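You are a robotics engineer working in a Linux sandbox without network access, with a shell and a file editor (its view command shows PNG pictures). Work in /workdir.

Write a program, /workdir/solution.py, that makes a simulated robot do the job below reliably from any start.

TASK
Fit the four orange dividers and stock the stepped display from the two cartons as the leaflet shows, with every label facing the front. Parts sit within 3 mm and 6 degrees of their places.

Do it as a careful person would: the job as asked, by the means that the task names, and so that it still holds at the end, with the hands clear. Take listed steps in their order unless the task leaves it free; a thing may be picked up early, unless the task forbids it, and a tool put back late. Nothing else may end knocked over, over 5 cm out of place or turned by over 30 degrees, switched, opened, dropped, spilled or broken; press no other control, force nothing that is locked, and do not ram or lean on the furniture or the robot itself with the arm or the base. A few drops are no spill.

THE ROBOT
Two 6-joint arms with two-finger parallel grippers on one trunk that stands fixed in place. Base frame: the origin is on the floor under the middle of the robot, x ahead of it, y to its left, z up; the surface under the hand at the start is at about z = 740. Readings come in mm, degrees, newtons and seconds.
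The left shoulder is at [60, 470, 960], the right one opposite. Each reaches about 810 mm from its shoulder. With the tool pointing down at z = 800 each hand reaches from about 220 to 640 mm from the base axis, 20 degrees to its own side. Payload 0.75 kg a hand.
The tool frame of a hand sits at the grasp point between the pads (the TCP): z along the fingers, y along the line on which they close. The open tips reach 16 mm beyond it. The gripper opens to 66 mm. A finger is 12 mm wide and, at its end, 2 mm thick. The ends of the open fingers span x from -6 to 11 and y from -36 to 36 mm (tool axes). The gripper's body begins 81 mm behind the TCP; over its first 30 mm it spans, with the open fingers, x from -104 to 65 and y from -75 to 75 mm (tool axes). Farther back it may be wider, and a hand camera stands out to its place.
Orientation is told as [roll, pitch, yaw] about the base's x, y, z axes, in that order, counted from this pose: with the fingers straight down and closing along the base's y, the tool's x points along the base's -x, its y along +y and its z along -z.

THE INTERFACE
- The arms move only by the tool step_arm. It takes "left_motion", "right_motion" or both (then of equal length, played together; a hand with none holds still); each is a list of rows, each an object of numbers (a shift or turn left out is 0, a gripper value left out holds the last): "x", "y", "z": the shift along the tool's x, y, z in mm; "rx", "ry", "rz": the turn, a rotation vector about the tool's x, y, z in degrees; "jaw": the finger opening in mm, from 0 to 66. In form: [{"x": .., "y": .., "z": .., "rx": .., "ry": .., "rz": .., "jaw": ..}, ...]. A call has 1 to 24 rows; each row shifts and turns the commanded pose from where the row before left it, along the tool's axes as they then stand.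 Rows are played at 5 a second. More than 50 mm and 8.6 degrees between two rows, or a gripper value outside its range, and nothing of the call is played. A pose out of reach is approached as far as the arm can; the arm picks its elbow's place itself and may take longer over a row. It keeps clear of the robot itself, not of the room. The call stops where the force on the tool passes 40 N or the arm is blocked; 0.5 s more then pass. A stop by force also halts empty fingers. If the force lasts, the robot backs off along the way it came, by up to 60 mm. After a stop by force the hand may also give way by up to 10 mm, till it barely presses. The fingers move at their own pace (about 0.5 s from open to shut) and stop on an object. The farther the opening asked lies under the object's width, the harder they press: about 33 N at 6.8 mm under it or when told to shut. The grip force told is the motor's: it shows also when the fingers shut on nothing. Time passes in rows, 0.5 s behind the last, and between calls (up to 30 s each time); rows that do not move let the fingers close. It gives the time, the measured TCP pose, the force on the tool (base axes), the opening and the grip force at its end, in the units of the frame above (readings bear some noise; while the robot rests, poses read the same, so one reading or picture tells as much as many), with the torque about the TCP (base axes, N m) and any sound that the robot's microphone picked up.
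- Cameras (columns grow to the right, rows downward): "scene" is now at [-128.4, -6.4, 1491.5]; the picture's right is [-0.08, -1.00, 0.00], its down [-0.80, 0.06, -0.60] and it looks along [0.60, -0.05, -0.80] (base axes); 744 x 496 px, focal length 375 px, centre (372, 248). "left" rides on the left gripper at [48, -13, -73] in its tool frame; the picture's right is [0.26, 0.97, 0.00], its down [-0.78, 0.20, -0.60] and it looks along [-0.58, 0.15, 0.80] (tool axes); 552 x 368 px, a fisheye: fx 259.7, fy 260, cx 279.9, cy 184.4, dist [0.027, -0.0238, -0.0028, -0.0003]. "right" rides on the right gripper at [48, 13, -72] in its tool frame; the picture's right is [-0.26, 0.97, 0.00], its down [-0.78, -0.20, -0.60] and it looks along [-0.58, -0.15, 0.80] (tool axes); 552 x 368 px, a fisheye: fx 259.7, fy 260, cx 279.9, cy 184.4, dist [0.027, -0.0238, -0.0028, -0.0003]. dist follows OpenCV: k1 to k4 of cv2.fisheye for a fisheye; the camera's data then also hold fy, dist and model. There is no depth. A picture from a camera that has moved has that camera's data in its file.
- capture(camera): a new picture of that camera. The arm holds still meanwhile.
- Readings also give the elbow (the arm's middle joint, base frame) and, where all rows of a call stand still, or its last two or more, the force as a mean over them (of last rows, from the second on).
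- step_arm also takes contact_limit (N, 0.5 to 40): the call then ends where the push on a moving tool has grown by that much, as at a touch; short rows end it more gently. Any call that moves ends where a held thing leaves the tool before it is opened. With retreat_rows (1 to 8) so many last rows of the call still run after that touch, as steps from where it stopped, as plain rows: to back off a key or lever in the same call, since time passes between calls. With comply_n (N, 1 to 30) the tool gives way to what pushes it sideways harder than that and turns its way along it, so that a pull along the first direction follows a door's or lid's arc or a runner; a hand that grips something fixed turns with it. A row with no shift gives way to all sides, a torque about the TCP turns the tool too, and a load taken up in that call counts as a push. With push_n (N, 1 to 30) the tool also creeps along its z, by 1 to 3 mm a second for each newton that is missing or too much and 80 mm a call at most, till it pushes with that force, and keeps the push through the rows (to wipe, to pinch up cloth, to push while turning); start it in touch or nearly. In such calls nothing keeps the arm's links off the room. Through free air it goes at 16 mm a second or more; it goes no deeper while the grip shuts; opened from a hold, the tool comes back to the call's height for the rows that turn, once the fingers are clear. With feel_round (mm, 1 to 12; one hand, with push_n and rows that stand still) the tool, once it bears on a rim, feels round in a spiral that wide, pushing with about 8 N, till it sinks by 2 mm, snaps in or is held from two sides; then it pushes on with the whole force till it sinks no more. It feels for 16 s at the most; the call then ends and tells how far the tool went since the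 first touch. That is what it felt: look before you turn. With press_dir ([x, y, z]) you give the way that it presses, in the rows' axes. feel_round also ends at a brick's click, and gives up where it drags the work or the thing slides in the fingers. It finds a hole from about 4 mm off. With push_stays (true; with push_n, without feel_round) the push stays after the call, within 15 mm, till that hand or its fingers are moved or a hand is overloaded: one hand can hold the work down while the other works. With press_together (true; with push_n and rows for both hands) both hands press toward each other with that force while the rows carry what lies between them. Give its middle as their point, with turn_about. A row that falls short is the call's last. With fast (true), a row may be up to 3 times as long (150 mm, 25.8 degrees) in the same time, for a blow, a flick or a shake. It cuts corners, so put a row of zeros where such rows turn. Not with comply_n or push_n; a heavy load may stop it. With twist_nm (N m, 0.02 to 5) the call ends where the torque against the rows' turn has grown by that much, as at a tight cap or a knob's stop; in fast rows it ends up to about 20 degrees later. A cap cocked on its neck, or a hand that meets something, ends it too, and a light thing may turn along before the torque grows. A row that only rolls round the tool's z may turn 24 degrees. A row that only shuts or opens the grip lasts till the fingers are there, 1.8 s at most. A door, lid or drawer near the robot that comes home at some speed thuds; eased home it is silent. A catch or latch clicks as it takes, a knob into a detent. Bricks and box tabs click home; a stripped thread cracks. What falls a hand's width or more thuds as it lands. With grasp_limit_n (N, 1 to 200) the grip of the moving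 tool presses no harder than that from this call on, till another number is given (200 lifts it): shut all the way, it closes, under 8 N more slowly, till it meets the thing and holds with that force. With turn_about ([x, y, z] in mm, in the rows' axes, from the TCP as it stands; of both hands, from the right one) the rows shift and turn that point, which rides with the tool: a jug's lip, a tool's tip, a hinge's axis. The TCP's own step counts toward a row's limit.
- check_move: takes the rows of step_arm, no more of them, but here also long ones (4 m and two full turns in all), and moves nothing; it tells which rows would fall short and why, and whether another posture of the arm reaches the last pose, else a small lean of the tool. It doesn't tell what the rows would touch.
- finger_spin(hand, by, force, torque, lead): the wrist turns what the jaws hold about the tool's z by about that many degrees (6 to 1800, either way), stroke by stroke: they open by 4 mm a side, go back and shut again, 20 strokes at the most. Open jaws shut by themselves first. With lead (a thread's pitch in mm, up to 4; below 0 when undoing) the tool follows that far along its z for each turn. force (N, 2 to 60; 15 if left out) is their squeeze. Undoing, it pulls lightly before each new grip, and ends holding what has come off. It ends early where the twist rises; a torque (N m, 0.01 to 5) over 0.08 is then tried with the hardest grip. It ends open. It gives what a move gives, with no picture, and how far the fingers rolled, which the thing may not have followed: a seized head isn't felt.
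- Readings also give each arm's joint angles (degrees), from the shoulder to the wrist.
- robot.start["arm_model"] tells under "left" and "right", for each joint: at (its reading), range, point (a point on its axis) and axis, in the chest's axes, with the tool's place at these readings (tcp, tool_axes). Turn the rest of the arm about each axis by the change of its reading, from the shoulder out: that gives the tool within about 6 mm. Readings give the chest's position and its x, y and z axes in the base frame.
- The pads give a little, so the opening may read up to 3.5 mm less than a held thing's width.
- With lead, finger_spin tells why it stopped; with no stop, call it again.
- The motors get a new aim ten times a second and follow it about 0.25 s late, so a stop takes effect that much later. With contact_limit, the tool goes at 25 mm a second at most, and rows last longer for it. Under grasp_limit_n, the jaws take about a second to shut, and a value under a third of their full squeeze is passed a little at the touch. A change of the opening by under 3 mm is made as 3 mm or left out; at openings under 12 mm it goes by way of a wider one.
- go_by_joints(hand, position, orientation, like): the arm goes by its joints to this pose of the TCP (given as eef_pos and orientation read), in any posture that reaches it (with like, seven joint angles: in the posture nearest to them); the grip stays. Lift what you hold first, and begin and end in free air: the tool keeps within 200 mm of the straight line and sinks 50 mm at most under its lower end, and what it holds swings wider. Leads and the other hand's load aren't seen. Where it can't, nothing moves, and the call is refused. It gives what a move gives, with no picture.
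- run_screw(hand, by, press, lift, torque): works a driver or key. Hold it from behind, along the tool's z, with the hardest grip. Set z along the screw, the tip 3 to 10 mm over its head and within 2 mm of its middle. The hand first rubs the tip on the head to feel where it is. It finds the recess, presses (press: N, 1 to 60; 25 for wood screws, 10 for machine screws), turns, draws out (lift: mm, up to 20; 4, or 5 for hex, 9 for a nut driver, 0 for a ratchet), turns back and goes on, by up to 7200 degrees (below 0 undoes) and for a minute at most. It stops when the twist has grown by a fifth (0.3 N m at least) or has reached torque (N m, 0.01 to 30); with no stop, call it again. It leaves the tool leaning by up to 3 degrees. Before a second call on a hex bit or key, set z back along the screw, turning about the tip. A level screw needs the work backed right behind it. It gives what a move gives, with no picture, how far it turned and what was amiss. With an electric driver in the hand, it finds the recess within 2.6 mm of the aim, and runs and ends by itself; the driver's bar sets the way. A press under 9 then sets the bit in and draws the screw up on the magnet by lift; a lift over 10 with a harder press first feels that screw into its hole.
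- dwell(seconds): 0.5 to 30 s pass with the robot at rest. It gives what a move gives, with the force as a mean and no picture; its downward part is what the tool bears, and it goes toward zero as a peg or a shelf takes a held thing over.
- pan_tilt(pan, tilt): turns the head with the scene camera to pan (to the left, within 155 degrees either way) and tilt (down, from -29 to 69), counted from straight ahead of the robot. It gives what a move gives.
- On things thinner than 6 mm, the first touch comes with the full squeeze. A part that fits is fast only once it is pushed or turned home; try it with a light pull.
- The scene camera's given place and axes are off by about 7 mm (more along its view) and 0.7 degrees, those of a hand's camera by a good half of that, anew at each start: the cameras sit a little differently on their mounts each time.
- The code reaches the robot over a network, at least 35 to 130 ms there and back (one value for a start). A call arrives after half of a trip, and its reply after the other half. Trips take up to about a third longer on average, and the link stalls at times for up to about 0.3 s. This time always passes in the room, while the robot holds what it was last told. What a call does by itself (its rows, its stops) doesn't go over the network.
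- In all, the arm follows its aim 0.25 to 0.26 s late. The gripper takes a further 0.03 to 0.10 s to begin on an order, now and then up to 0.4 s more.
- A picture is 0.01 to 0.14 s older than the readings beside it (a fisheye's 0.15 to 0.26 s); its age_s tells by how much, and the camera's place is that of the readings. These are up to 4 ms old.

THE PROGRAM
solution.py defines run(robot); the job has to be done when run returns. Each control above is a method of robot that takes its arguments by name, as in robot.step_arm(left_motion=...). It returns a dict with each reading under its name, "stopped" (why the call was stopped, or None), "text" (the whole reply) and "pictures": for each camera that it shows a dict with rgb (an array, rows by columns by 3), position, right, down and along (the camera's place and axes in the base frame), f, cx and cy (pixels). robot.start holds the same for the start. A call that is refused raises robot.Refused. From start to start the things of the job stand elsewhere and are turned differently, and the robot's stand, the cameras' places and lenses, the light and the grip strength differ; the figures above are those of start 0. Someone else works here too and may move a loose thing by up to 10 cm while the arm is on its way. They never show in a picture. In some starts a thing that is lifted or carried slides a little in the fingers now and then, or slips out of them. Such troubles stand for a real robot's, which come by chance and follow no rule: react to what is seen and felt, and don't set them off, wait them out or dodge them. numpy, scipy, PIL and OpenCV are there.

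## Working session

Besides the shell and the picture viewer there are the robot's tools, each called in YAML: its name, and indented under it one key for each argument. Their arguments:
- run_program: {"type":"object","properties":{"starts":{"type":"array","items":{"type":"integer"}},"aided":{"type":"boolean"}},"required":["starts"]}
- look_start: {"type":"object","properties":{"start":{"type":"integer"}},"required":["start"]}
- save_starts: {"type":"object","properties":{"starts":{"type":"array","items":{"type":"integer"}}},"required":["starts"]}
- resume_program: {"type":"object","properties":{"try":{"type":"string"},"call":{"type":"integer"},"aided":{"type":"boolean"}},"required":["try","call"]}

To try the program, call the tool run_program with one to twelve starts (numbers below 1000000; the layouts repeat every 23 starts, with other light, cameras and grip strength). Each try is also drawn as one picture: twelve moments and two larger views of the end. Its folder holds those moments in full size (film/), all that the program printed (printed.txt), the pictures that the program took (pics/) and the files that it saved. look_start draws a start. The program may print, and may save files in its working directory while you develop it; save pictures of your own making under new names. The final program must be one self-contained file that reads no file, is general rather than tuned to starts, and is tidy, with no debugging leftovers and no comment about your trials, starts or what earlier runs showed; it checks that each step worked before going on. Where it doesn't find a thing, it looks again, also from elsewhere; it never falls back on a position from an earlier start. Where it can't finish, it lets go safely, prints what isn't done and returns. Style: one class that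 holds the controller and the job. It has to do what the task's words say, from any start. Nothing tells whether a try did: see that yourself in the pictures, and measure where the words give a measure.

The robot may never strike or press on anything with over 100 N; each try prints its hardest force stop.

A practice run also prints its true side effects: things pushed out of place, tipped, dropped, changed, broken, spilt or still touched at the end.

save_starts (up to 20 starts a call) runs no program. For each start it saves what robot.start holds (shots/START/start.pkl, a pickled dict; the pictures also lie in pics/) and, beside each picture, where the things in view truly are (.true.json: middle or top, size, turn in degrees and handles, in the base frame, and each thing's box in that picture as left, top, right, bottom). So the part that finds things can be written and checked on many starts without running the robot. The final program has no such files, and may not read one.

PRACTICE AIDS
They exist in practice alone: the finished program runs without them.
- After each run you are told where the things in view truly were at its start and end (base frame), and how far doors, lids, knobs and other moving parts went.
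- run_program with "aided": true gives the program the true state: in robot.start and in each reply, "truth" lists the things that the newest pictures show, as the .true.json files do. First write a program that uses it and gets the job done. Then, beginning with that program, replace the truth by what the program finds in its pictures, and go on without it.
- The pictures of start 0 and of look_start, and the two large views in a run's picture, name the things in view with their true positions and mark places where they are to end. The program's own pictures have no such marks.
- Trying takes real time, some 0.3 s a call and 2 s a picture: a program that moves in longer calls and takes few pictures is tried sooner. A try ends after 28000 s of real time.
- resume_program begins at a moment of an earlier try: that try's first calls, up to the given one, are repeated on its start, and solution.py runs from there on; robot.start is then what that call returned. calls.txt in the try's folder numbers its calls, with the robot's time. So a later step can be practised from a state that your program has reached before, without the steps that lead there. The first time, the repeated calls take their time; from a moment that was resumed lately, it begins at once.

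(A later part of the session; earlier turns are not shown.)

```bash
cd /workdir/w; cat p1_geom.py p2_models.py p2_tail.py; head -c 600 p2_sheet.py; wc -c p2_sheet.py
```

```text
import base64

import cv2
import numpy as np
from scipy.optimize import linear_sum_assignment
from scipy.sparse.csgraph import dijkstra
from scipy.spatial import ConvexHull
from scipy.spatial.transform import Rotation


class Record:
    """A bundle of named values."""

    def __init__(self, **values):
        vars(self).update(values)


# ------------------------------------------------------------------ poses (mm, degrees)

X, Y, Z = np.eye(3)


def pose(place=(0, 0, 0), turn=(0, 0, 0)):
    """4x4 pose from a place and a rotation vector or matrix."""
    turn = np.asarray(turn, float)
    out = np.eye(4)
    out[:3, :3] = turn if turn.ndim == 2 else cv2.Rodrigues(np.radians(turn))[0]
    out[:3, 3] = place
    return out


def inverse(frame):
    return pose(-frame[:3, 3] @ frame[:3, :3], frame[:3, :3].T)


def carry(frame, points):
    return points @ frame[:3, :3].T + frame[:3, 3]


def shifted(frame, shift):
    return pose(frame[:3, 3] + shift, frame[:3, :3])


def nudged(frame, step, pivot=None):
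    """The frame shifted by step[:3] and turned by step[3:] about the pivot, in world axes."""
    pivot = frame[:3, 3] if pivot is None else pivot
    return pose(pivot + step[:3], step[3:]) @ shifted(frame, -pivot)


def difference(start, goal):
    """The step for which nudged(start, step) is the goal."""
    turn = Rotation.from_matrix(goal[:3, :3] @ start[:3, :3].T).as_rotvec(degrees=True)
    return np.concatenate([goal[:3, 3] - start[:3, 3], turn])


def between(start, goal, share):
    return nudged(start, difference(start, goal) * share)


def heading(frame):
    return np.degrees(np.arctan2(frame[1, 0], frame[0, 0]))


def lean(frame):
    return np.degrees(np.arccos(np.clip(frame[2, 2], -1, 1)))


def wrapped(angle, period=360):
    return (angle + period / 2) % period - period / 2


def norm(vectors):
    return np.linalg.norm(vectors, axis=-1)


def unit(vectors):
    return vectors / (norm(vectors)[..., None] + 1e-12)


# ------------------------------------------------------------------ shapes made of convex solids


def block(xs, ys, zs):
    return np.array([(x, y, z) for x in xs for y in ys for z in zs], float)


def ring(angles, deep, wide, squareness=2.0):
    """Points of an oval; angle 0 is its front, on the -x side."""
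    c, s = np.cos(np.radians(angles)), np.sin(np.radians(angles))
    radius = (np.abs(c / deep) ** squareness + np.abs(s / wide) ** squareness) ** (-1 / squareness)
    return np.stack([-c * radius, -s * radius], -1)


def drum(*levels):
    """Corners of a round solid; each level is its height and the arguments of ring."""
    angles = np.arange(5, 360, 10)
    return np.vstack([np.c_[ring(angles, *size), np.full(len(angles), z)] for z, *size in levels])


def shape(parts, spacing=3.0, shaded=False):
    """Face planes and edge samples of convex solids, each given as (corners, colour).

    The outline of a shaded shape may look lighter or darker than what is behind it.
    """
    planes, samples = [], []
    for index, (corners, _) in enumerate(parts):
        hull = ConvexHull(corners)
        faces = hull.equations
        planes.append(faces[np.unique(faces.round(3) + 0.0, axis=0, return_index=True)[1]])
        for face, (triangle, neighbours) in enumerate(zip(hull.simplices, hull.neighbors)):
            for opposite, other in enumerate(neighbours):
                a, b = corners[np.delete(triangle, opposite)]
                count = round(norm(b - a) / spacing + 0.3)
                if other > face and count and faces[face, :3] @ faces[other, :3] < 0.9995:
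                    rest = np.r_[(b - a) / count, faces[face, :3], faces[other, :3], index]
                    points = a + np.outer((np.arange(count) + 0.5) / count, b - a)
                    samples.append(np.c_[points, np.tile(rest, (count, 1))])
    samples = np.vstack(samples)
    corners = np.vstack([part[0] for part in parts])
    low, high = corners.min(0), corners.max(0)
    return Record(parts=parts, planes=np.vstack(planes).astype(np.float32),
                  firsts=np.cumsum([0] + [len(p) for p in planes[:-1]]),
                  colours=np.array([part[1] for part in parts], float),
                  edge=samples[:, :3], along=samples[:, 3:6], sides=samples[:, 6:12].reshape(-1, 2, 3),
                  owner=samples[:, 12].astype(int), corners=corners, low=low, high=high,
                  middle=(low + high) / 2, radius=norm(corners - (low + high) / 2).max(), shaded=shaded, labels=[], trim=0)


def cast(origin, rays, things):
    """For each ray the distance to the first hit, the thing, its solid and its colour."""
    depth = np.full(len(rays), np.inf)
    which, solid = np.full((2, len(rays)), -1)
    colour = np.tile(WALL, (len(rays), 1))
    for index, thing in enumerate(things):
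        form = thing.shape
        start, ways = carry(inverse(thing.pose), origin), rays @ thing.pose[:3, :3]
        ends = (np.array([form.low, form.high])[:, None] - start) / np.where(ways == 0, 1e-9, ways)
        near = np.flatnonzero(np.maximum(ends.min(0).max(1), 0) < ends.max(0).min(1) + 1)
        if not len(near):
            continue
        slope = ways[near].astype(np.float32) @ form.planes[:, :3].T
        slope[slope == 0] = 1e-9
        reach = -(form.planes @ np.r_[start, 1]).astype(np.float32) / slope
        enter = np.maximum.reduceat(np.where(slope < 0, reach, -np.inf), form.firsts, axis=1)
        leave = np.minimum.reduceat(np.where(slope > 0, reach, np.inf), form.firsts, axis=1)
        enter[(enter > leave) | (enter <= 0)] = np.inf
        first, distance = enter.argmin(1), enter.min(1)
        closer = distance < depth[near]
        hit = near[closer]
        depth[hit], which[hit], solid[hit] = distance[closer], index, first[closer]
        colour[hit] = form.colours[first[closer]]
    return depth, which, solid, colour


def gaps(points, things, far=40.0):
    """How far each point is from the nearest of the things, up to far; negative inside."""
    gap = np.full(len(points), far)
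    low, high = points.min(0) - far, points.max(0) + far
    for thing in things:
        form = thing.shape
        middle = carry(thing.pose, form.middle)
        if norm(middle - np.clip(middle, low, high)) > form.radius:
            continue
        local = (points - thing.pose[:3, 3]) @ thing.pose[:3, :3]
        outside = np.maximum(np.maximum(form.low - local, local - form.high), 0)
        near = np.flatnonzero(np.einsum('nk,nk->n', outside, outside) < far ** 2)
        if len(near):
            height = local[near].astype(np.float32) @ form.planes[:, :3].T + form.planes[:, 3]
            gap[near] = np.minimum(gap[near], np.maximum.reduceat(height, form.firsts, axis=1).min(1))
    return gap


# ------------------------------------------------------------------ what the things look like

TABLE = 740.0
LENS_RADIUS, GAMMA = 272, 2.4
WHITE, WALL, WOOD, BLACK = (1, 1, 1), (0.82, 0.82, 0.78), (0.75, 0.62, 0.47), (0.17, 0.17, 0.17)
TEAL, YELLOW, SLATE = (0.22, 0.47, 0.52), (0.98, 0.92, 0.5), (0.42, 0.46, 0.5)
ORANGE, CARD, PALE = (0.85, 0.3, 0.15), (0.62, 0.46, 0.3), (0.93, 0.91, 0.9)
SAGE, BLUE, MINT, PLUM = (0.5, 0.63, 0.38), (0.4, 0.7, 0.95), (0.85, 0.92, 0.6), (0.45, 0.3, 0.48)

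# Display frame: the middle of its front bottom edge, x into its depth, y to the left.
FRONT, BACK = (48.8, 11), (136.8, 45)
SLOTS, SLOT_DEPTH = (31.6, -126.9), 12.5
BACK_LIP = (97.4, 58.4)


def display_shape():
    inner = (-213.6, 213.6)
    parts = [(block(xs, inner, (0, top)), WHITE) for xs, top in (
        ((0, 9.4), 24.5), ((9.4, 88), FRONT[1]), ((88, BACK_LIP[0]), BACK_LIP[1]),
        ((BACK_LIP[0], 175.8), BACK[1]), ((175.8, 185.4), 118.6))]
    for ys in ((213.6, 223.2), (-223.2, -213.6)):
        parts += [(block((0, 88), ys, (0, 38.7)), WHITE), (block((88, 185.4), ys, (0, 72.8)), WHITE)]
    for x, low, high, inset in ((0, -0.8, 24.5, 2.6), (88, 45.2, 58.4, 0.9), (175.8, 77.9, 118.6, 0)):
        parts.append((block((x - 0.05, x), inner, (low, high)), TEAL))
        for y in (123.9, -47, -171.1) if inset else ():
            parts.append((block((x - 0.1, x - 0.05), (y - 19.2, y + 19.2), (low + inset, high - inset)), YELLOW))
    for y in SLOTS:
        for (x, floor), top in ((FRONT, 24.1), (BACK, 58.3)):
            parts.append((block((x - 38.75, x + 38.75), (y - 6.5, y + 6.5), (floor, top)), SLATE))
            parts.append((block((x - 35.9, x + 35.9), (y - 3.9, y + 3.9), (top, top + 0.03)), BLACK))
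    return shape(parts, 4)


def finger_shape(side):
    tip = np.array([(6.1, 0, 17.2), (-3.9, 0, 17.3), (5.6, 2, 18.2), (-6, 2, 17), (13, 7, -35), (16.2, 24.2, -33.6),
                    (-29.4, 7.1, -54), (-30, 26, -53), (1.6, 7.1, -53.2)])
    root = np.array([(x, y, z) for y in (8.1, 26.3) for x, z in (
        (12, -33), (20.6, -39.5), (24.5, -44.5), (25, -49.8), (16, -60), (12.5, -79.4), (-30, -80), (-33.8, -56.6))])
    return shape([(tip * [1, side, 1], BLACK), (root * [1, side, 1], BLACK)], 2)


def rest_shape():
    return shape([(block((-40, 40), (-95, 95), (0, 4)), CARD)]
                 + [(block((-38, 38), (y - 6, y + 6), (4, 24)), CARD) for y in (-75, -25, 25, 75)], 4)


def carton_shape():
    xs, ys = (-135, 135), (-100, 100)
    return shape([(block(xs, ys, (0, 4)), CARD)]
                 + [(block(wall, ys, (0, 35)), CARD) for wall in ((-135, -131), (131, 135))]
                 + [(block(xs, wall, (0, 35)), CARD) for wall in ((-100, -96), (96, 100))], 5)


DISPLAY, REST, CARTON = display_shape(), rest_shape(), carton_shape()
DIVIDER = shape([(block((-34, 34), (-2, 2), (0, 48)), ORANGE)], 2, True)
COLLAR = shape([(block((-44, 44), (-11, 11), (0, 26)), CARD)], 100)
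# The table, the leaflet's shelf, the leaflet, and the shelf's shadow.
FURNITURE = shape([(block((-320, 450), (-690, 690), (-30, 0)), WOOD), (block((245, 420), (-305, 305), (130, 155)), WHITE),
                   (block((270, 420), (-230, 230), (155, 500)), WHITE), (block((190, 450), (-340, 340), (-1, 0.1)), CARD)], 100)
# The room that the robot keeps for its own base.
BASE = Record(shape=shape([(block((-300, 210), (-700, 700), (700, 828)), BLACK)], 200), pose=pose())
TALC = shape([(drum((3, 20, 34, 3.1), (6, 23.9, 35, 3.1), (124.2, 23.9, 35, 3.1), (140.2, 16.2, 23.4, 2.7)), PALE),
              (drum((140.2, 20, 20), (146.3, 20, 20)), SAGE), (drum((146.3, 22.1, 22.1), (166.6, 22.1, 22.1)), SAGE)], 2.5, True)
CAN = shape([(drum((2, 23.7, 23.7), (76, 23.7, 23.7)), BLACK), (drum((76, 24.4, 24.4), (127.7, 24.4, 24.4)), BLACK)], 2.5, True)
GEL = shape([(drum((3, 25, 25), (91.9, 25.8, 25.8), (115.5, 11.9, 11.9)), BLUE),
             (drum((115.5, 12, 12), (119.3, 12, 12)), PALE), (drum((119.3, 14.9, 14.9), (136.1, 14.9, 14.9)), PALE)], 2.5, True)
TUB = shape([(drum((3, 25.6, 25.6), (6, 27.7, 27.7), (54.5, 27.7, 27.7), (68.2, 22.1, 22.1)), PALE),
             (drum((68.2, 23, 23), (73.9, 23, 23)), PALE), (drum((73.9, 25.5, 25.5), (85.5, 25.5, 25.5)), PALE)], 2.5, True)
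GLUE = shape([(drum((2.5, 13.8, 18), (7, 16.1, 21.4), (63.4, 16.1, 21.4), (75.2, 8.9, 8.9)), PALE),
              (drum((75.2, 9.7, 9.7), (91.1, 9.7, 9.7)), PALE),
              (drum((91.1, 7.9, 7.9), (96.5, 6.5, 6.5), (108.9, 2.3, 2.3)), PALE)], 2.5, True)
BOX = shape([(block(xs, (-72.8, 72.8), zs), colour) for xs, zs, colour in (
    ((-19.9, 19.9), (0, 4.3), PLUM), ((-19.9, 19.9), (4.3, 34), MINT), ((-19.9, -15.4), (34, 34.03), PLUM))], 2.5, True)
FINGERS = {side: finger_shape(side) for side in (1, -1)}
MOUNTS = {'left': pose((48, -13, -71.7), (-31.2, -24.02, 72.44)),
          'right': pose((48, 13, -71.7), (-25.76, -33.46, 100.77))}


def wrapper(size, angles, heights):
    """The points of a label that is wrapped round an oval, about one to the millimetre."""
    count = round(np.radians(angles[1] - angles[0]) * (size[0] + size[1]) / 2)
    line = ring(np.linspace(*angles, count), *size)
    return np.array([np.c_[line, np.full(count, z)] for z in range(heights[1], heights[0], -1)])


def panel(corner, down, rows):
    """The points of a flat label as wide as the toothpaste box."""
    return corner - Y * np.arange(142)[:, None] + down * np.arange(rows)[:, None, None]


LABEL_POINTS = ((TALC, wrapper((23.9, 35, 3.1), (-58, 58), (6, 120))), (CAN, wrapper((24.4, 24.4), (-75, 55), (7, 83)) * [0.975, 0.975, 1]),
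                (GEL, wrapper((25.9, 25.9), (-95, 95), (6, 76))), (TUB, wrapper((27.7, 27.7), (-85, 150), (8, 56))),
                (GLUE, wrapper((16.2, 21.6), (-80, 80), (6, 52))),
                (BOX, panel((18.5, 70.5, 34), -X, 38)), (BOX, panel((-19.9, 70.5, 32.5), -Z, 30)))


def attach_labels():
    sheet = cv2.imdecode(np.frombuffer(base64.b64decode(LABEL_SHEET), np.uint8), cv2.IMREAD_GRAYSCALE)
    for form, points in LABEL_POINTS:
        rows, columns = points.shape[:2]
        normals = unit(np.cross(np.gradient(points, axis=0), np.gradient(points, axis=1)))
        form.labels.append(Record(points=points, normals=normals, ink=sheet[:rows, :columns] / 255))
        if form is CAN:
            form.labels.append(Record(points=points * [-1, -1, 1], normals=normals * [-1, -1, 1], ink=form.labels[0].ink))
        sheet = sheet[rows:]


attach_labels()
# The labels one below the other, a pixel to each of their points, as a WebP picture.
LABEL_SHEET = """
UklGRpYMAABXRUJQVlA4IIoMAAAwVgCdASqQAKYBPsFYpkynpSQiqhQLSPAYCWludGBoeRom2aSErujj6V0TnesA409rkNmqjfUQi3G4j5o5XlBUpwPQZE/+
djLTTp91i38w8yYPDFOnH9TqgIWk//tUAiOrPlcnxk5gIWgkkC3GbGGopBxnvBJeVShk+4sfDFSJ39prBbcFIoI6uC/TmFFq8UGg0r0W6AdHdE2ftT/74opO
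IYFO9WPx2Fq5U1OvbvOntyGa7qjfoT2580QtC2wywDxDdJpUkFhRGOdxAbxyQc64FW5RJINtxRFmkyWrKFhS2U5GCRcxmaAc0Re5ZLsowr7Im5DxKAuhQYzy
1EODC3cxrEkRrVmmA05Aj8ekQqelepMZaqRHLnZCYtnub991FH6TekhqSn6XYguof3ZjGR2YJ1r3zgu6ms9q5EC1feuw5fVY9+VhKGct7DpG+IOiXMknjRfp
TERFrtmdDdLn4451 p2_sheet.py
```

```bash
cd /workdir/w; cat p3_see.py p4_fit.py
```

```text
# ------------------------------------------------------------------ pictures


def make_view(picture, frame=None):
    """A picture with its lens and the pose of its camera."""
    if frame is None:
        axes = np.array([picture['right'], picture['down'], picture['along']]).T
        frame = pose(picture['position'], Rotation.from_matrix(axes).as_matrix())
    image = np.asarray(picture['rgb'], np.float32)
    view = Record(image=image, light=(image / 255) ** GAMMA, pose=frame, guess=frame, dist=picture.get('dist'), blockers=[],
                  focal=np.array([picture['f'], picture.get('fy', picture['f'])]),
                  centre=np.array([picture['cx'], picture['cy']]), free=np.zeros(image.shape[:2], np.uint8))
    view.free[3:-3, 3:-3] = 1
    view.grey = np.log(cv2.GaussianBlur(image.mean(2), (0, 0), 0.6) + 15)
    if view.dist is not None:
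        rows, columns = np.indices(view.free.shape)
        view.free[np.hypot(columns - view.centre[0], rows - view.centre[1]) > LENS_RADIUS] = 0
    return view


def bend(view, angle):
    return 1 + sum(k * angle ** (2 * n + 2) for n, k in enumerate(view.dist))


def project(view, points):
    local = (points - view.pose[:3, 3]) @ view.pose[:3, :3]
    if view.dist is None:
        return local[..., :2] / np.maximum(local[..., 2:], 1) * view.focal + view.centre
    off = norm(local[..., :2]) + 1e-9
    angle = np.minimum(np.arctan2(off, local[..., 2]), 1.45)
    return local[..., :2] * (angle * bend(view, angle) / off)[..., None] * view.focal + view.centre


def rays_of(view, pixels):
    flat = (pixels - view.centre) / view.focal
    if view.dist is not None:
        angle = off = norm(flat) + 1e-9
        for _ in range(5):
            angle = np.minimum(off / bend(view, angle), 1.45)
        flat = flat * (np.tan(angle) / off)[..., None]
    return unit(np.concatenate([flat, np.ones_like(flat[..., :1])], -1)) @ view.pose[:3, :3].T


def lookup(image, pixels, method=cv2.INTER_LINEAR):
    """The image's values at any array of pixels; zero outside of it."""
    flat = np.asarray(pixels, np.float32).reshape(-1, 2)
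    padded = np.resize(flat, (len(flat) // 1024 + 1, 1024, 2))
    values = cv2.remap(image, padded, None, method).reshape(-1, *image.shape[2:])
    return values[:len(flat)].reshape(*pixels.shape[:-1], *image.shape[2:])


def is_free(view, pixels):
    return lookup(view.free, pixels, cv2.INTER_NEAREST) > 0


def pixel_rates(view, points, pivot):
    """How the points' pixels move with each of the six numbers of a nudge: (points, 2, 6)."""
    base = project(view, points)
    shift = np.stack([project(view, points + 0.05 * axis) - base for axis in (X, Y, Z)], -1) / 0.05
    return np.concatenate([shift, np.radians(np.cross((points - pivot)[:, None], shift))], -1)


def outline(view, thing, others):
    """The samples of the thing's edges that should show as a change of colour or, at a crease, of shade."""
    form, eye = thing.shape, view.pose[:3, 3]
    facing = np.einsum('nsk,nk->ns', form.sides, carry(inverse(thing.pose), eye) - form.edge) > 0
    crease = facing.all(1) & (form.sides.prod(1).sum(1) < 0.3) & form.shaded
    index = np.flatnonzero((facing[:, 0] != facing[:, 1]) | crease)
    index = index[is_free(view, project(view, carry(thing.pose, form.edge[index])))]
    if not len(index):
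        return Record(index=index)

    def moved(by):
        return project(view, carry(thing.pose, form.edge[index] + by))

    pixels = moved(0)
    along = (moved(0.1 * form.along[index]) - pixels) * 10
    normals = unit(along[:, ::-1] * [-1, 1])
    normals *= np.sign(((moved(0.1 * form.sides[index].sum(1)) - pixels) * normals).sum(1))[:, None]
    probes = pixels + np.array([-2, -0.3, 0.3, 2])[:, None, None] * normals
    _, which, solid, colour = cast(eye, rays_of(view, probes.reshape(-1, 2)), [thing] + others)
    which, solid, colour = which.reshape(4, -1), solid.reshape(4, -1), colour.reshape(4, -1, 3)
    distinct = (norm(colour[2] - colour[1]) > 0.15) | (form.shaded & (which[2] != 0)) | (crease[index] & (solid[2] == solid[1]))
    keep = ((which[1] == 0) & (solid[1] == form.owner[index]) & distinct
            & (norm(colour[0] - colour[1]) < 0.15) & (norm(colour[3] - colour[2]) < 0.15))
    return Record(index=index[keep], normals=normals[keep], inside=colour[1, keep], outside=colour[2, keep],
                  length=np.minimum(norm(along[keep]), 6), shaded=form.shaded)


def find_edges(view, pixels, marks, reach):
    """Looks along the marks' normals for their change of colour: offsets in pixels, and which were found."""
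    steps = np.arange(-reach - 1.5, reach + 1.6, 0.5)
    sideways = np.array([-1.2, 0, 1.2])[:, None, None, None] * (marks.normals[:, ::-1] * [-1, 1])[:, None]
    probes = pixels[:, None] + steps[:, None] * marks.normals[:, None] + sideways
    profile = lookup(view.light, probes, cv2.INTER_CUBIC).mean(0)
    rise = (profile[:, 4:] + 2 * profile[:, 3:-1] - 2 * profile[:, 1:-3] - profile[:, :-4]) / 4
    change = marks.outside ** GAMMA - marks.inside ** GAMMA
    expected = norm(change) / norm(marks.outside ** GAMMA + marks.inside ** GAMMA)
    slope = np.einsum('nsc,nc->ns', rise, unit(change))
    if marks.shaded:
        trust = np.minimum(expected, 0.6)[:, None]
        slope, expected = trust * slope + (1 - trust) * norm(rise), expected / 2
    steps, light = steps[3:-3], norm(profile[:, 3:-3]) + 0.01
    peaks = (slope[:, 1:-1] >= slope[:, :-2]) & (slope[:, 1:-1] >= slope[:, 2:])
    best = (peaks * slope[:, 1:-1] / light ** 0.6 * np.exp(-0.5 * (steps / reach) ** 2)).argmax(1)
    rows = np.arange(len(best))
    before, peak, after = (slope[rows, best + k] for k in range(3))
    offsets = steps[best] + np.clip(0.25 * (before - after) / (before - 2 * peak + after - 1e-12), -0.5, 0.5)
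    return offsets, peaks[rows, best] & (peak / light[rows, best] > np.maximum(0.045, 0.13 * expected))


def spread(*spans):
    """Every combination of the given values, one in each row."""
    return np.stack(np.meshgrid(*spans, indexing='ij'), -1).reshape(-1, len(spans))


def edge_scores(view, thing, others, options, blur):
    """How well the thing's outline meets the picture's edges at each of many poses near its own."""
    marks = outline(view, thing, others)
    if not len(marks.index):
        return np.zeros(len(options))
    few = slice(None, None, len(marks.index) // 250 + 1)
    pixels = project(view, thing.shape.edge[marks.index[few]] @ options[:, :3, :3].transpose(0, 2, 1) + options[:, None, :3, 3])
    image = np.log(cv2.GaussianBlur(view.image, (0, 0), blur) + 12)
    step, other = (lookup(image, pixels + blur * way) - lookup(image, pixels - blur * way)
                   for way in (marks.normals[few], marks.normals[few, ::-1] * [-1, 1]))
    change = np.log((marks.outside + 0.06) / (marks.inside + 0.06))[few]
    agreement = np.tanh(4 * np.einsum('mnc,nc->mn', step, change) / (norm(change) ** 2 + 0.3))
    if marks.shaded:
        trust = np.minimum(norm(change) / 2, 0.6)
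        agreement = trust * agreement + (1 - trust) * (np.tanh(4 * norm(step)) - np.tanh(4 * norm(other)))
    return agreement * is_free(view, pixels) @ marks.length[few] / marks.length[few].sum()


def depth_map(view, things):
    """The distance to the nearest of the things at or beside every fourth pixel."""
    height, width = view.free.shape
    pixels = spread(np.arange(0, height + 3, 4), np.arange(0, width + 3, 4))[:, ::-1]
    depth = cast(view.pose[:3, 3], rays_of(view, pixels), things)[0].reshape((height + 6) // 4, -1)
    return cv2.erode(np.minimum(depth, 1e4).astype(np.float32), np.ones((3, 3)))


def label_in_view(view, frame, label, depth):
    """The label's points, their pixels and how well each is seen."""
    points = carry(frame, label.points)
    pixels, sight = project(view, points), view.pose[:3, 3] - points
    facing = (label.normals @ frame[:3, :3].T * unit(sight)).sum(-1)
    clear = is_free(view, pixels) & (lookup(depth, pixels / 4, cv2.INTER_NEAREST) > norm(sight) - 3)
    return points, pixels, (np.clip((facing - 0.2) / 0.25, 0, 1) * clear).astype(np.float32)


def band(layers, weight, blur):
    """The layers without their grain and without their shading."""
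    stack = np.dstack([layers * weight[..., None], weight + 1e-4]).astype(np.float32)
    fine, broad = (cv2.GaussianBlur(stack, (0, 0), sigma) for sigma in (blur, 3.5 + blur))
    return fine[..., :-1] / fine[..., -1:] - broad[..., :-1] / broad[..., -1:]


# ------------------------------------------------------------------ fitting poses to pictures


def firmness(*spreads):
    """The information matrix of a nudge whose six numbers have these standard deviations."""
    return np.diag(1 / np.square(spreads))


def edge_evidence(view, thing, marks, reach):
    """Normal equations for a nudge of the thing that brings its edges onto those in the picture."""
    points = carry(thing.pose, (thing.shape.edge + thing.shape.trim)[marks.index])
    offsets, found = find_edges(view, project(view, points), marks, reach)
    rates = np.einsum('nk,nkj->nj', marks.normals, pixel_rates(view, points, thing.pose[:3, 3]))
    scale = max(0.45, reach / 4)
    weights = found / (1 + (offsets / scale) ** 2) ** 2 * marks.length / 25 / scale ** 2
    agreement = found / (1 + (offsets / max(scale, marks.shaded)) ** 2) ** 2
    return rates.T @ (rates * weights[:, None]), rates.T @ (weights * offsets), agreement @ marks.length, marks.length.sum()


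def likeness(ink, seen, weight):
    """The correlation of a label with what is seen of it, and the ratio of their strengths."""
    ink_power, seen_power = (weight * ink ** 2).sum() + 1e-6, (weight * seen ** 2).sum() + 1e-6
    return (weight * ink * seen).sum() / np.sqrt(ink_power * seen_power), np.sqrt(seen_power / ink_power), ink_power


def label_score(view, frame, form, depth, blur=1.3):
    """How surely the labels show at this pose: correlation, less for a scrap of a label."""
    best = 0
    for label in form.labels:
        _, pixels, weight = label_in_view(view, frame, label, depth)
        if weight.sum() > 150:
            ink, seen = np.moveaxis(band(np.dstack([label.ink, lookup(view.grey, pixels)]), weight, blur), -1, 0)
            correlation, _, power = likeness(ink, seen, weight)
            best = max(best, correlation * power / (power + 1))
    return best


def label_evidence(view, thing, depth, reach):
    """Normal equations for a nudge of the thing that brings its labels onto those in the picture."""
    matrix, vector, blur = np.zeros((6, 6)), np.zeros(6), max(0.8, reach / 4)
    for label in thing.shape.labels:
        points, pixels, weight = label_in_view(view, thing.pose, label, depth)
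        if weight.sum() < 150:
            continue
        slope = np.dstack([lookup(view.grey, pixels + step) - lookup(view.grey, pixels - step) for step in np.eye(2) / 2])
        rates = pixel_rates(view, points.reshape(-1, 3), thing.pose[:3, 3]).reshape(*slope.shape, 6)
        layers = np.dstack([label.ink, lookup(view.grey, pixels), np.einsum('hwk,hwkj->hwj', slope, rates)])
        layers, weight = band(layers, weight, blur).reshape(-1, 8), weight.ravel()
        correlation, gain, _ = likeness(layers[:, 0], layers[:, 1], weight)
        if correlation > 0.35:
            misses, rates = gain * layers[:, 0] - layers[:, 1], layers[:, 2:]
            noise = np.average(misses ** 2, weights=weight)
            weight = weight / (1 + misses ** 2 / (9 * noise)) / (noise * 250 * blur ** 2)
            matrix += rates.T @ (rates * weight[:, None])
            vector += rates.T @ (weight * misses)
    return matrix, vector


def as_camera_nudge(view, thing):
    """The nudge of the thing that looks the same as a nudge of the camera: 6x6."""
    out = -np.eye(6)
    out[:3, 3:] = np.radians(np.cross(np.eye(3), view.pose[:3, 3] - thing.pose[:3, 3])).T
    return out


def around(thing, view, scenery):
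    return [other for other in scenery + view.blockers if other is not thing]


def fit(views, shown, loose, scenery, reaches, labels=True):
    """Moves the cameras and the loose things until the shown things match the pictures.

    Each of them is tied to its .guess by its .firm. The shown things get a .match from 0 to 1.
    """
    movers = views + loose
    pairs = [Record(view=view, thing=thing) for thing in shown for view in views]
    for pair in pairs:
        pair.others = around(pair.thing, pair.view, scenery)
        pair.depth = depth_map(pair.view, pair.others) if labels and pair.thing.shape.labels else None
    for turn, reach in enumerate(reaches):
        matrix, vector = np.zeros((6 * len(movers),) * 2), np.zeros(6 * len(movers))
        for thing in shown:
            thing.agreed = thing.seen = 0
        for pair in pairs:
            view, thing = pair.view, pair.thing
            if turn == 0 or reach != reaches[turn - 1] or thing.shape.shaded:
                pair.marks = outline(view, thing, pair.others)
            if not len(pair.marks.index):
                continue
            normal, right, agreed, seen = edge_evidence(view, thing, pair.marks, reach)
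            thing.agreed, thing.seen = thing.agreed + agreed, thing.seen + seen
            if pair.depth is not None:
                more = label_evidence(view, thing, pair.depth, reach)
                normal, right = normal + more[0], right + more[1]
            link = np.hstack([as_camera_nudge(view, thing) * (mover is view) + np.eye(6) * (mover is thing)
                              for mover in movers])
            matrix += link.T @ normal @ link
            vector += link.T @ right
        spans = [slice(6 * place, 6 * place + 6) for place in range(len(movers))]
        for mover, span in zip(movers, spans):
            mover.evidence = matrix[span, span].copy()
            matrix[span, span] += mover.firm
            vector[span] += mover.firm @ difference(mover.pose, mover.guess)
        doubt = np.linalg.inv(matrix)
        for mover, span in zip(movers, spans):
            mover.pose, mover.doubt = nudged(mover.pose, doubt[span] @ vector), doubt[span, span]
    for thing in shown:
        thing.match = thing.agreed / (thing.seen + 20)


def steady(view):
    """A copy of the view whose camera a fit leaves where it is."""
    return Record(**{**vars(view), 'guess': view.pose, 'firm': 1e6 * np.eye(6)})


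def turned(frame, angle):
    return frame @ pose(turn=Z * angle)


def peaks(scores, places, apart, count):
    """The indices of the best scores whose places lie apart."""
    scores, chosen = scores.copy(), []
    while len(chosen) < count and np.isfinite(scores.max()):
        chosen.append(scores.argmax())
        scores[norm(places - places[chosen[-1]]) < apart] = -np.inf
    return chosen


def locate(view, thing, scenery, span, rise, any_heading):
    """The best fit of a standing thing within span of its place and about rise of its height, as a new record."""
    form, others = thing.shape, around(thing, view, scenery)
    depth, camera = depth_map(view, others) if form.labels else None, steady(view)
    scenery = [other for other in scenery if other is not thing]
    shifts = spread(*[np.linspace(-span, span, 2 * round(span / 1.8) + 1)] * 2, (-rise, 0, rise))
    oval = form in (TALC, GLUE)
    options, scores = [], []
    for turn in (0,) if not any_heading else (0, 180) if form is BOX else range(0, 180, 20) if oval else (0,):
        trial = Record(shape=form, pose=turned(thing.pose, turn))
        options += [shifted(trial.pose, shift) for shift in shifts]
        scores += list(edge_scores(view, trial, others, np.array(options[-len(shifts):]), 2.5))
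    places = np.c_[np.array(options)[:, :2, 3], 6 * np.array(options)[:, :2, 0]]
    starts = [options[index] for index in peaks(np.array(scores), places, 4, 5)]
    trials = []
    for start in starts[:1] + [thing.pose] + starts[1:]:
        trial = Record(shape=form, pose=start, guess=pose(thing.pose[:3, 3], start[:3, :3]),
                       firm=firmness(span / 3, span / 3, rise, *((3, 1.5) if form is DIVIDER else (0.2, 0.2)), 8))
        fit([camera], [trial], [trial], scenery, (5, 4, 3, 3), labels=False)
        if form.labels and form is not BOX:
            turns = np.arange(-12, 13, 3)
            turns = turns if not any_heading else np.r_[turns, turns + 180] if oval else range(0, 360, 4)
            score, turn = max((label_score(view, turned(trial.pose, turn), form, depth, 1.8), turn) for turn in turns)
            if score > 0.4:
                trial.pose, trial.guess = turned(trial.pose, turn), turned(trial.guess, turn)
        fit([camera], [trial], [trial], scenery, (4, 3, 3, 2, 2))
        trial.label = label_score(view, trial.pose, form, depth)
        trials.append(trial)
        if trial.match > 0.65 and trial.label > 0.7:
            break
    return max(trials, key=lambda trial: trial.match + trial.label)


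def fit_held(view, form, start, grip, scenery, spreads, reaches):
    """The fit of a held thing whose shift and turn about the grip have these spreads: ahead, across the fingers, up."""
    across = view.tool[:3, 1]
    ahead = unit(np.cross(across, start[:3, 2]))
    about_grip = np.eye(6)
    about_grip[:3, 3:] = np.radians(np.cross(np.eye(3), grip - start[:3, 3])).T
    link = np.kron(np.eye(2), [ahead, across, np.cross(ahead, across)]) @ about_grip
    trial = Record(shape=form, pose=start, guess=start, firm=link.T @ firmness(*spreads) @ link)
    fit([steady(view)], [trial], [trial], scenery, reaches)
    return trial


def portrait(view, thing, scenery):
    """A copy of the thing's shape with the very outline and looks that it has in this picture."""
    form, eye, others = Record(**vars(thing.shape)), view.pose[:3, 3], around(thing, view, scenery)
    marks = outline(view, thing, others)
    if len(marks.index):
        points = carry(thing.pose, form.edge[marks.index])
        offsets, found = find_edges(view, project(view, points), marks, 5)
        rates = np.einsum('nk,nkj->nj', marks.normals, pixel_rates(view, points, eye)[..., :3]) @ thing.pose[:3, :3]
        near = found * np.exp(-norm(form.edge[:, None] - form.edge[marks.index]) ** 2 / 30)
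        form.trim = near @ (rates * (offsets / norm(rates) ** 2)[:, None]) / (near.sum(1, keepdims=True) + 0.05)
    height, width = view.free.shape
    pixels = spread(np.arange(0, height, 2.0), np.arange(0, width, 2.0))[:, ::-1]
    rays = rays_of(view, pixels)
    depth, which = cast(eye, rays, [thing] + others)[:2]
    inside = cv2.erode(np.uint8((which == 0) & is_free(view, pixels)).reshape(height // 2, -1), np.ones((7, 7)))
    left, top, wide, high = cv2.boundingRect(inside)
    if inside.sum() > 900:
        layers = np.c_[carry(inverse(thing.pose), eye + rays * np.minimum(depth, 400)[:, None]),
                       -rays @ thing.pose[:3, :3] * inside.reshape(-1, 1), lookup(view.grey, pixels)]
        layers = layers.reshape(*inside.shape, 7)[top:top + high, left:left + wide]
        form.labels = [Record(points=layers[..., :3], normals=layers[..., 3:6], ink=layers[..., 6])]
    return form


def locate_held(view, thing, scenery):
    """The best fit of a held thing's portrait, as a new record; it is sought widely unless it sits as it did."""
    form, grip, across = thing.portrait, carry(view.tool, thing.grasp.contact), view.tool[:3, 1]
    others = scenery + view.blockers
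    depth = depth_map(view, others)

    def settled(start, spreads, reaches):
        trial = fit_held(view, form, start, grip, scenery, spreads, reaches)
        trial.label = label_score(view, trial.pose, form, depth)
        trial.score = trial.match + trial.label
        return trial

    thin = thing.shape is DIVIDER
    trials = [settled(thing.pose, (0.5, 0.4, 0.7, 1, 0.5, 1) if thin else (1.5, 0.5, 1.5, 1.5, 2.5, 1.2), (5, 4, 3, 2, 2))]
    if trials[0].label < 0.8:
        shifts = spread(range(-6, 7, 3), range(-18, 4, 3)) @ [unit(np.cross(across, Z)), Z]
        options, scores = [], []
        for swing in range(-40, 101, 5) if thin else range(-20, 21, 4):
            swung = Record(shape=form, pose=nudged(thing.pose, np.r_[0, 0, 0, swing * across], grip))
            options += [shifted(swung.pose, shift) for shift in shifts]
            scores += list(edge_scores(view, swung, others, np.array(options[-len(shifts):]), 4))
        options = np.array(options)
        for index in peaks(np.array(scores), (options[:, :3] @ [[30, -30], [0, 0], [0, 0], [1, 1]]).reshape(-1, 6), 8, 4):
            trials.append(settled(options[index], (2, 0.5, 2, 1, 3, 1), (9, 9, 6, 6, 4, 3, 2, 2)))
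        trials[0].score += 0.15 if thin else 0.07
    return max(trials, key=lambda trial: trial.score)


def likely_displays(view, options):
    """Of many poses of the display, three apart whose teal strips lie best on teal in the picture."""
    red, green, blue = np.moveaxis(cv2.GaussianBlur(view.image, (0, 0), 0.7) + 6, -1, 0)
    teal = np.clip((np.log(np.minimum(green, 1.1 * blue) / red) - 0.1) / 0.3, 0, 1) * view.free
    teal = cv2.GaussianBlur(teal, (0, 0), 1 if view.dist is None else 3)
    ys = np.r_[np.linspace(-205, 205, 24), -235, -222, 222, 235]
    points = np.array([(x, y, z) for x, z in ((0, 6), (0, 18), (88.6, 52), (176.9, 84), (176.9, 112)) for y in ys])
    pixels = project(view, points @ options[:, :3, :3].transpose(0, 2, 1) + options[:, None, :3, 3])
    scores = lookup(teal, pixels) @ np.where(np.abs(points[:, 1]) < 214, 1, -1)
    return options[peaks(scores, pixels.reshape(len(options), -1) / np.sqrt(len(points)), 8, 3)]
```

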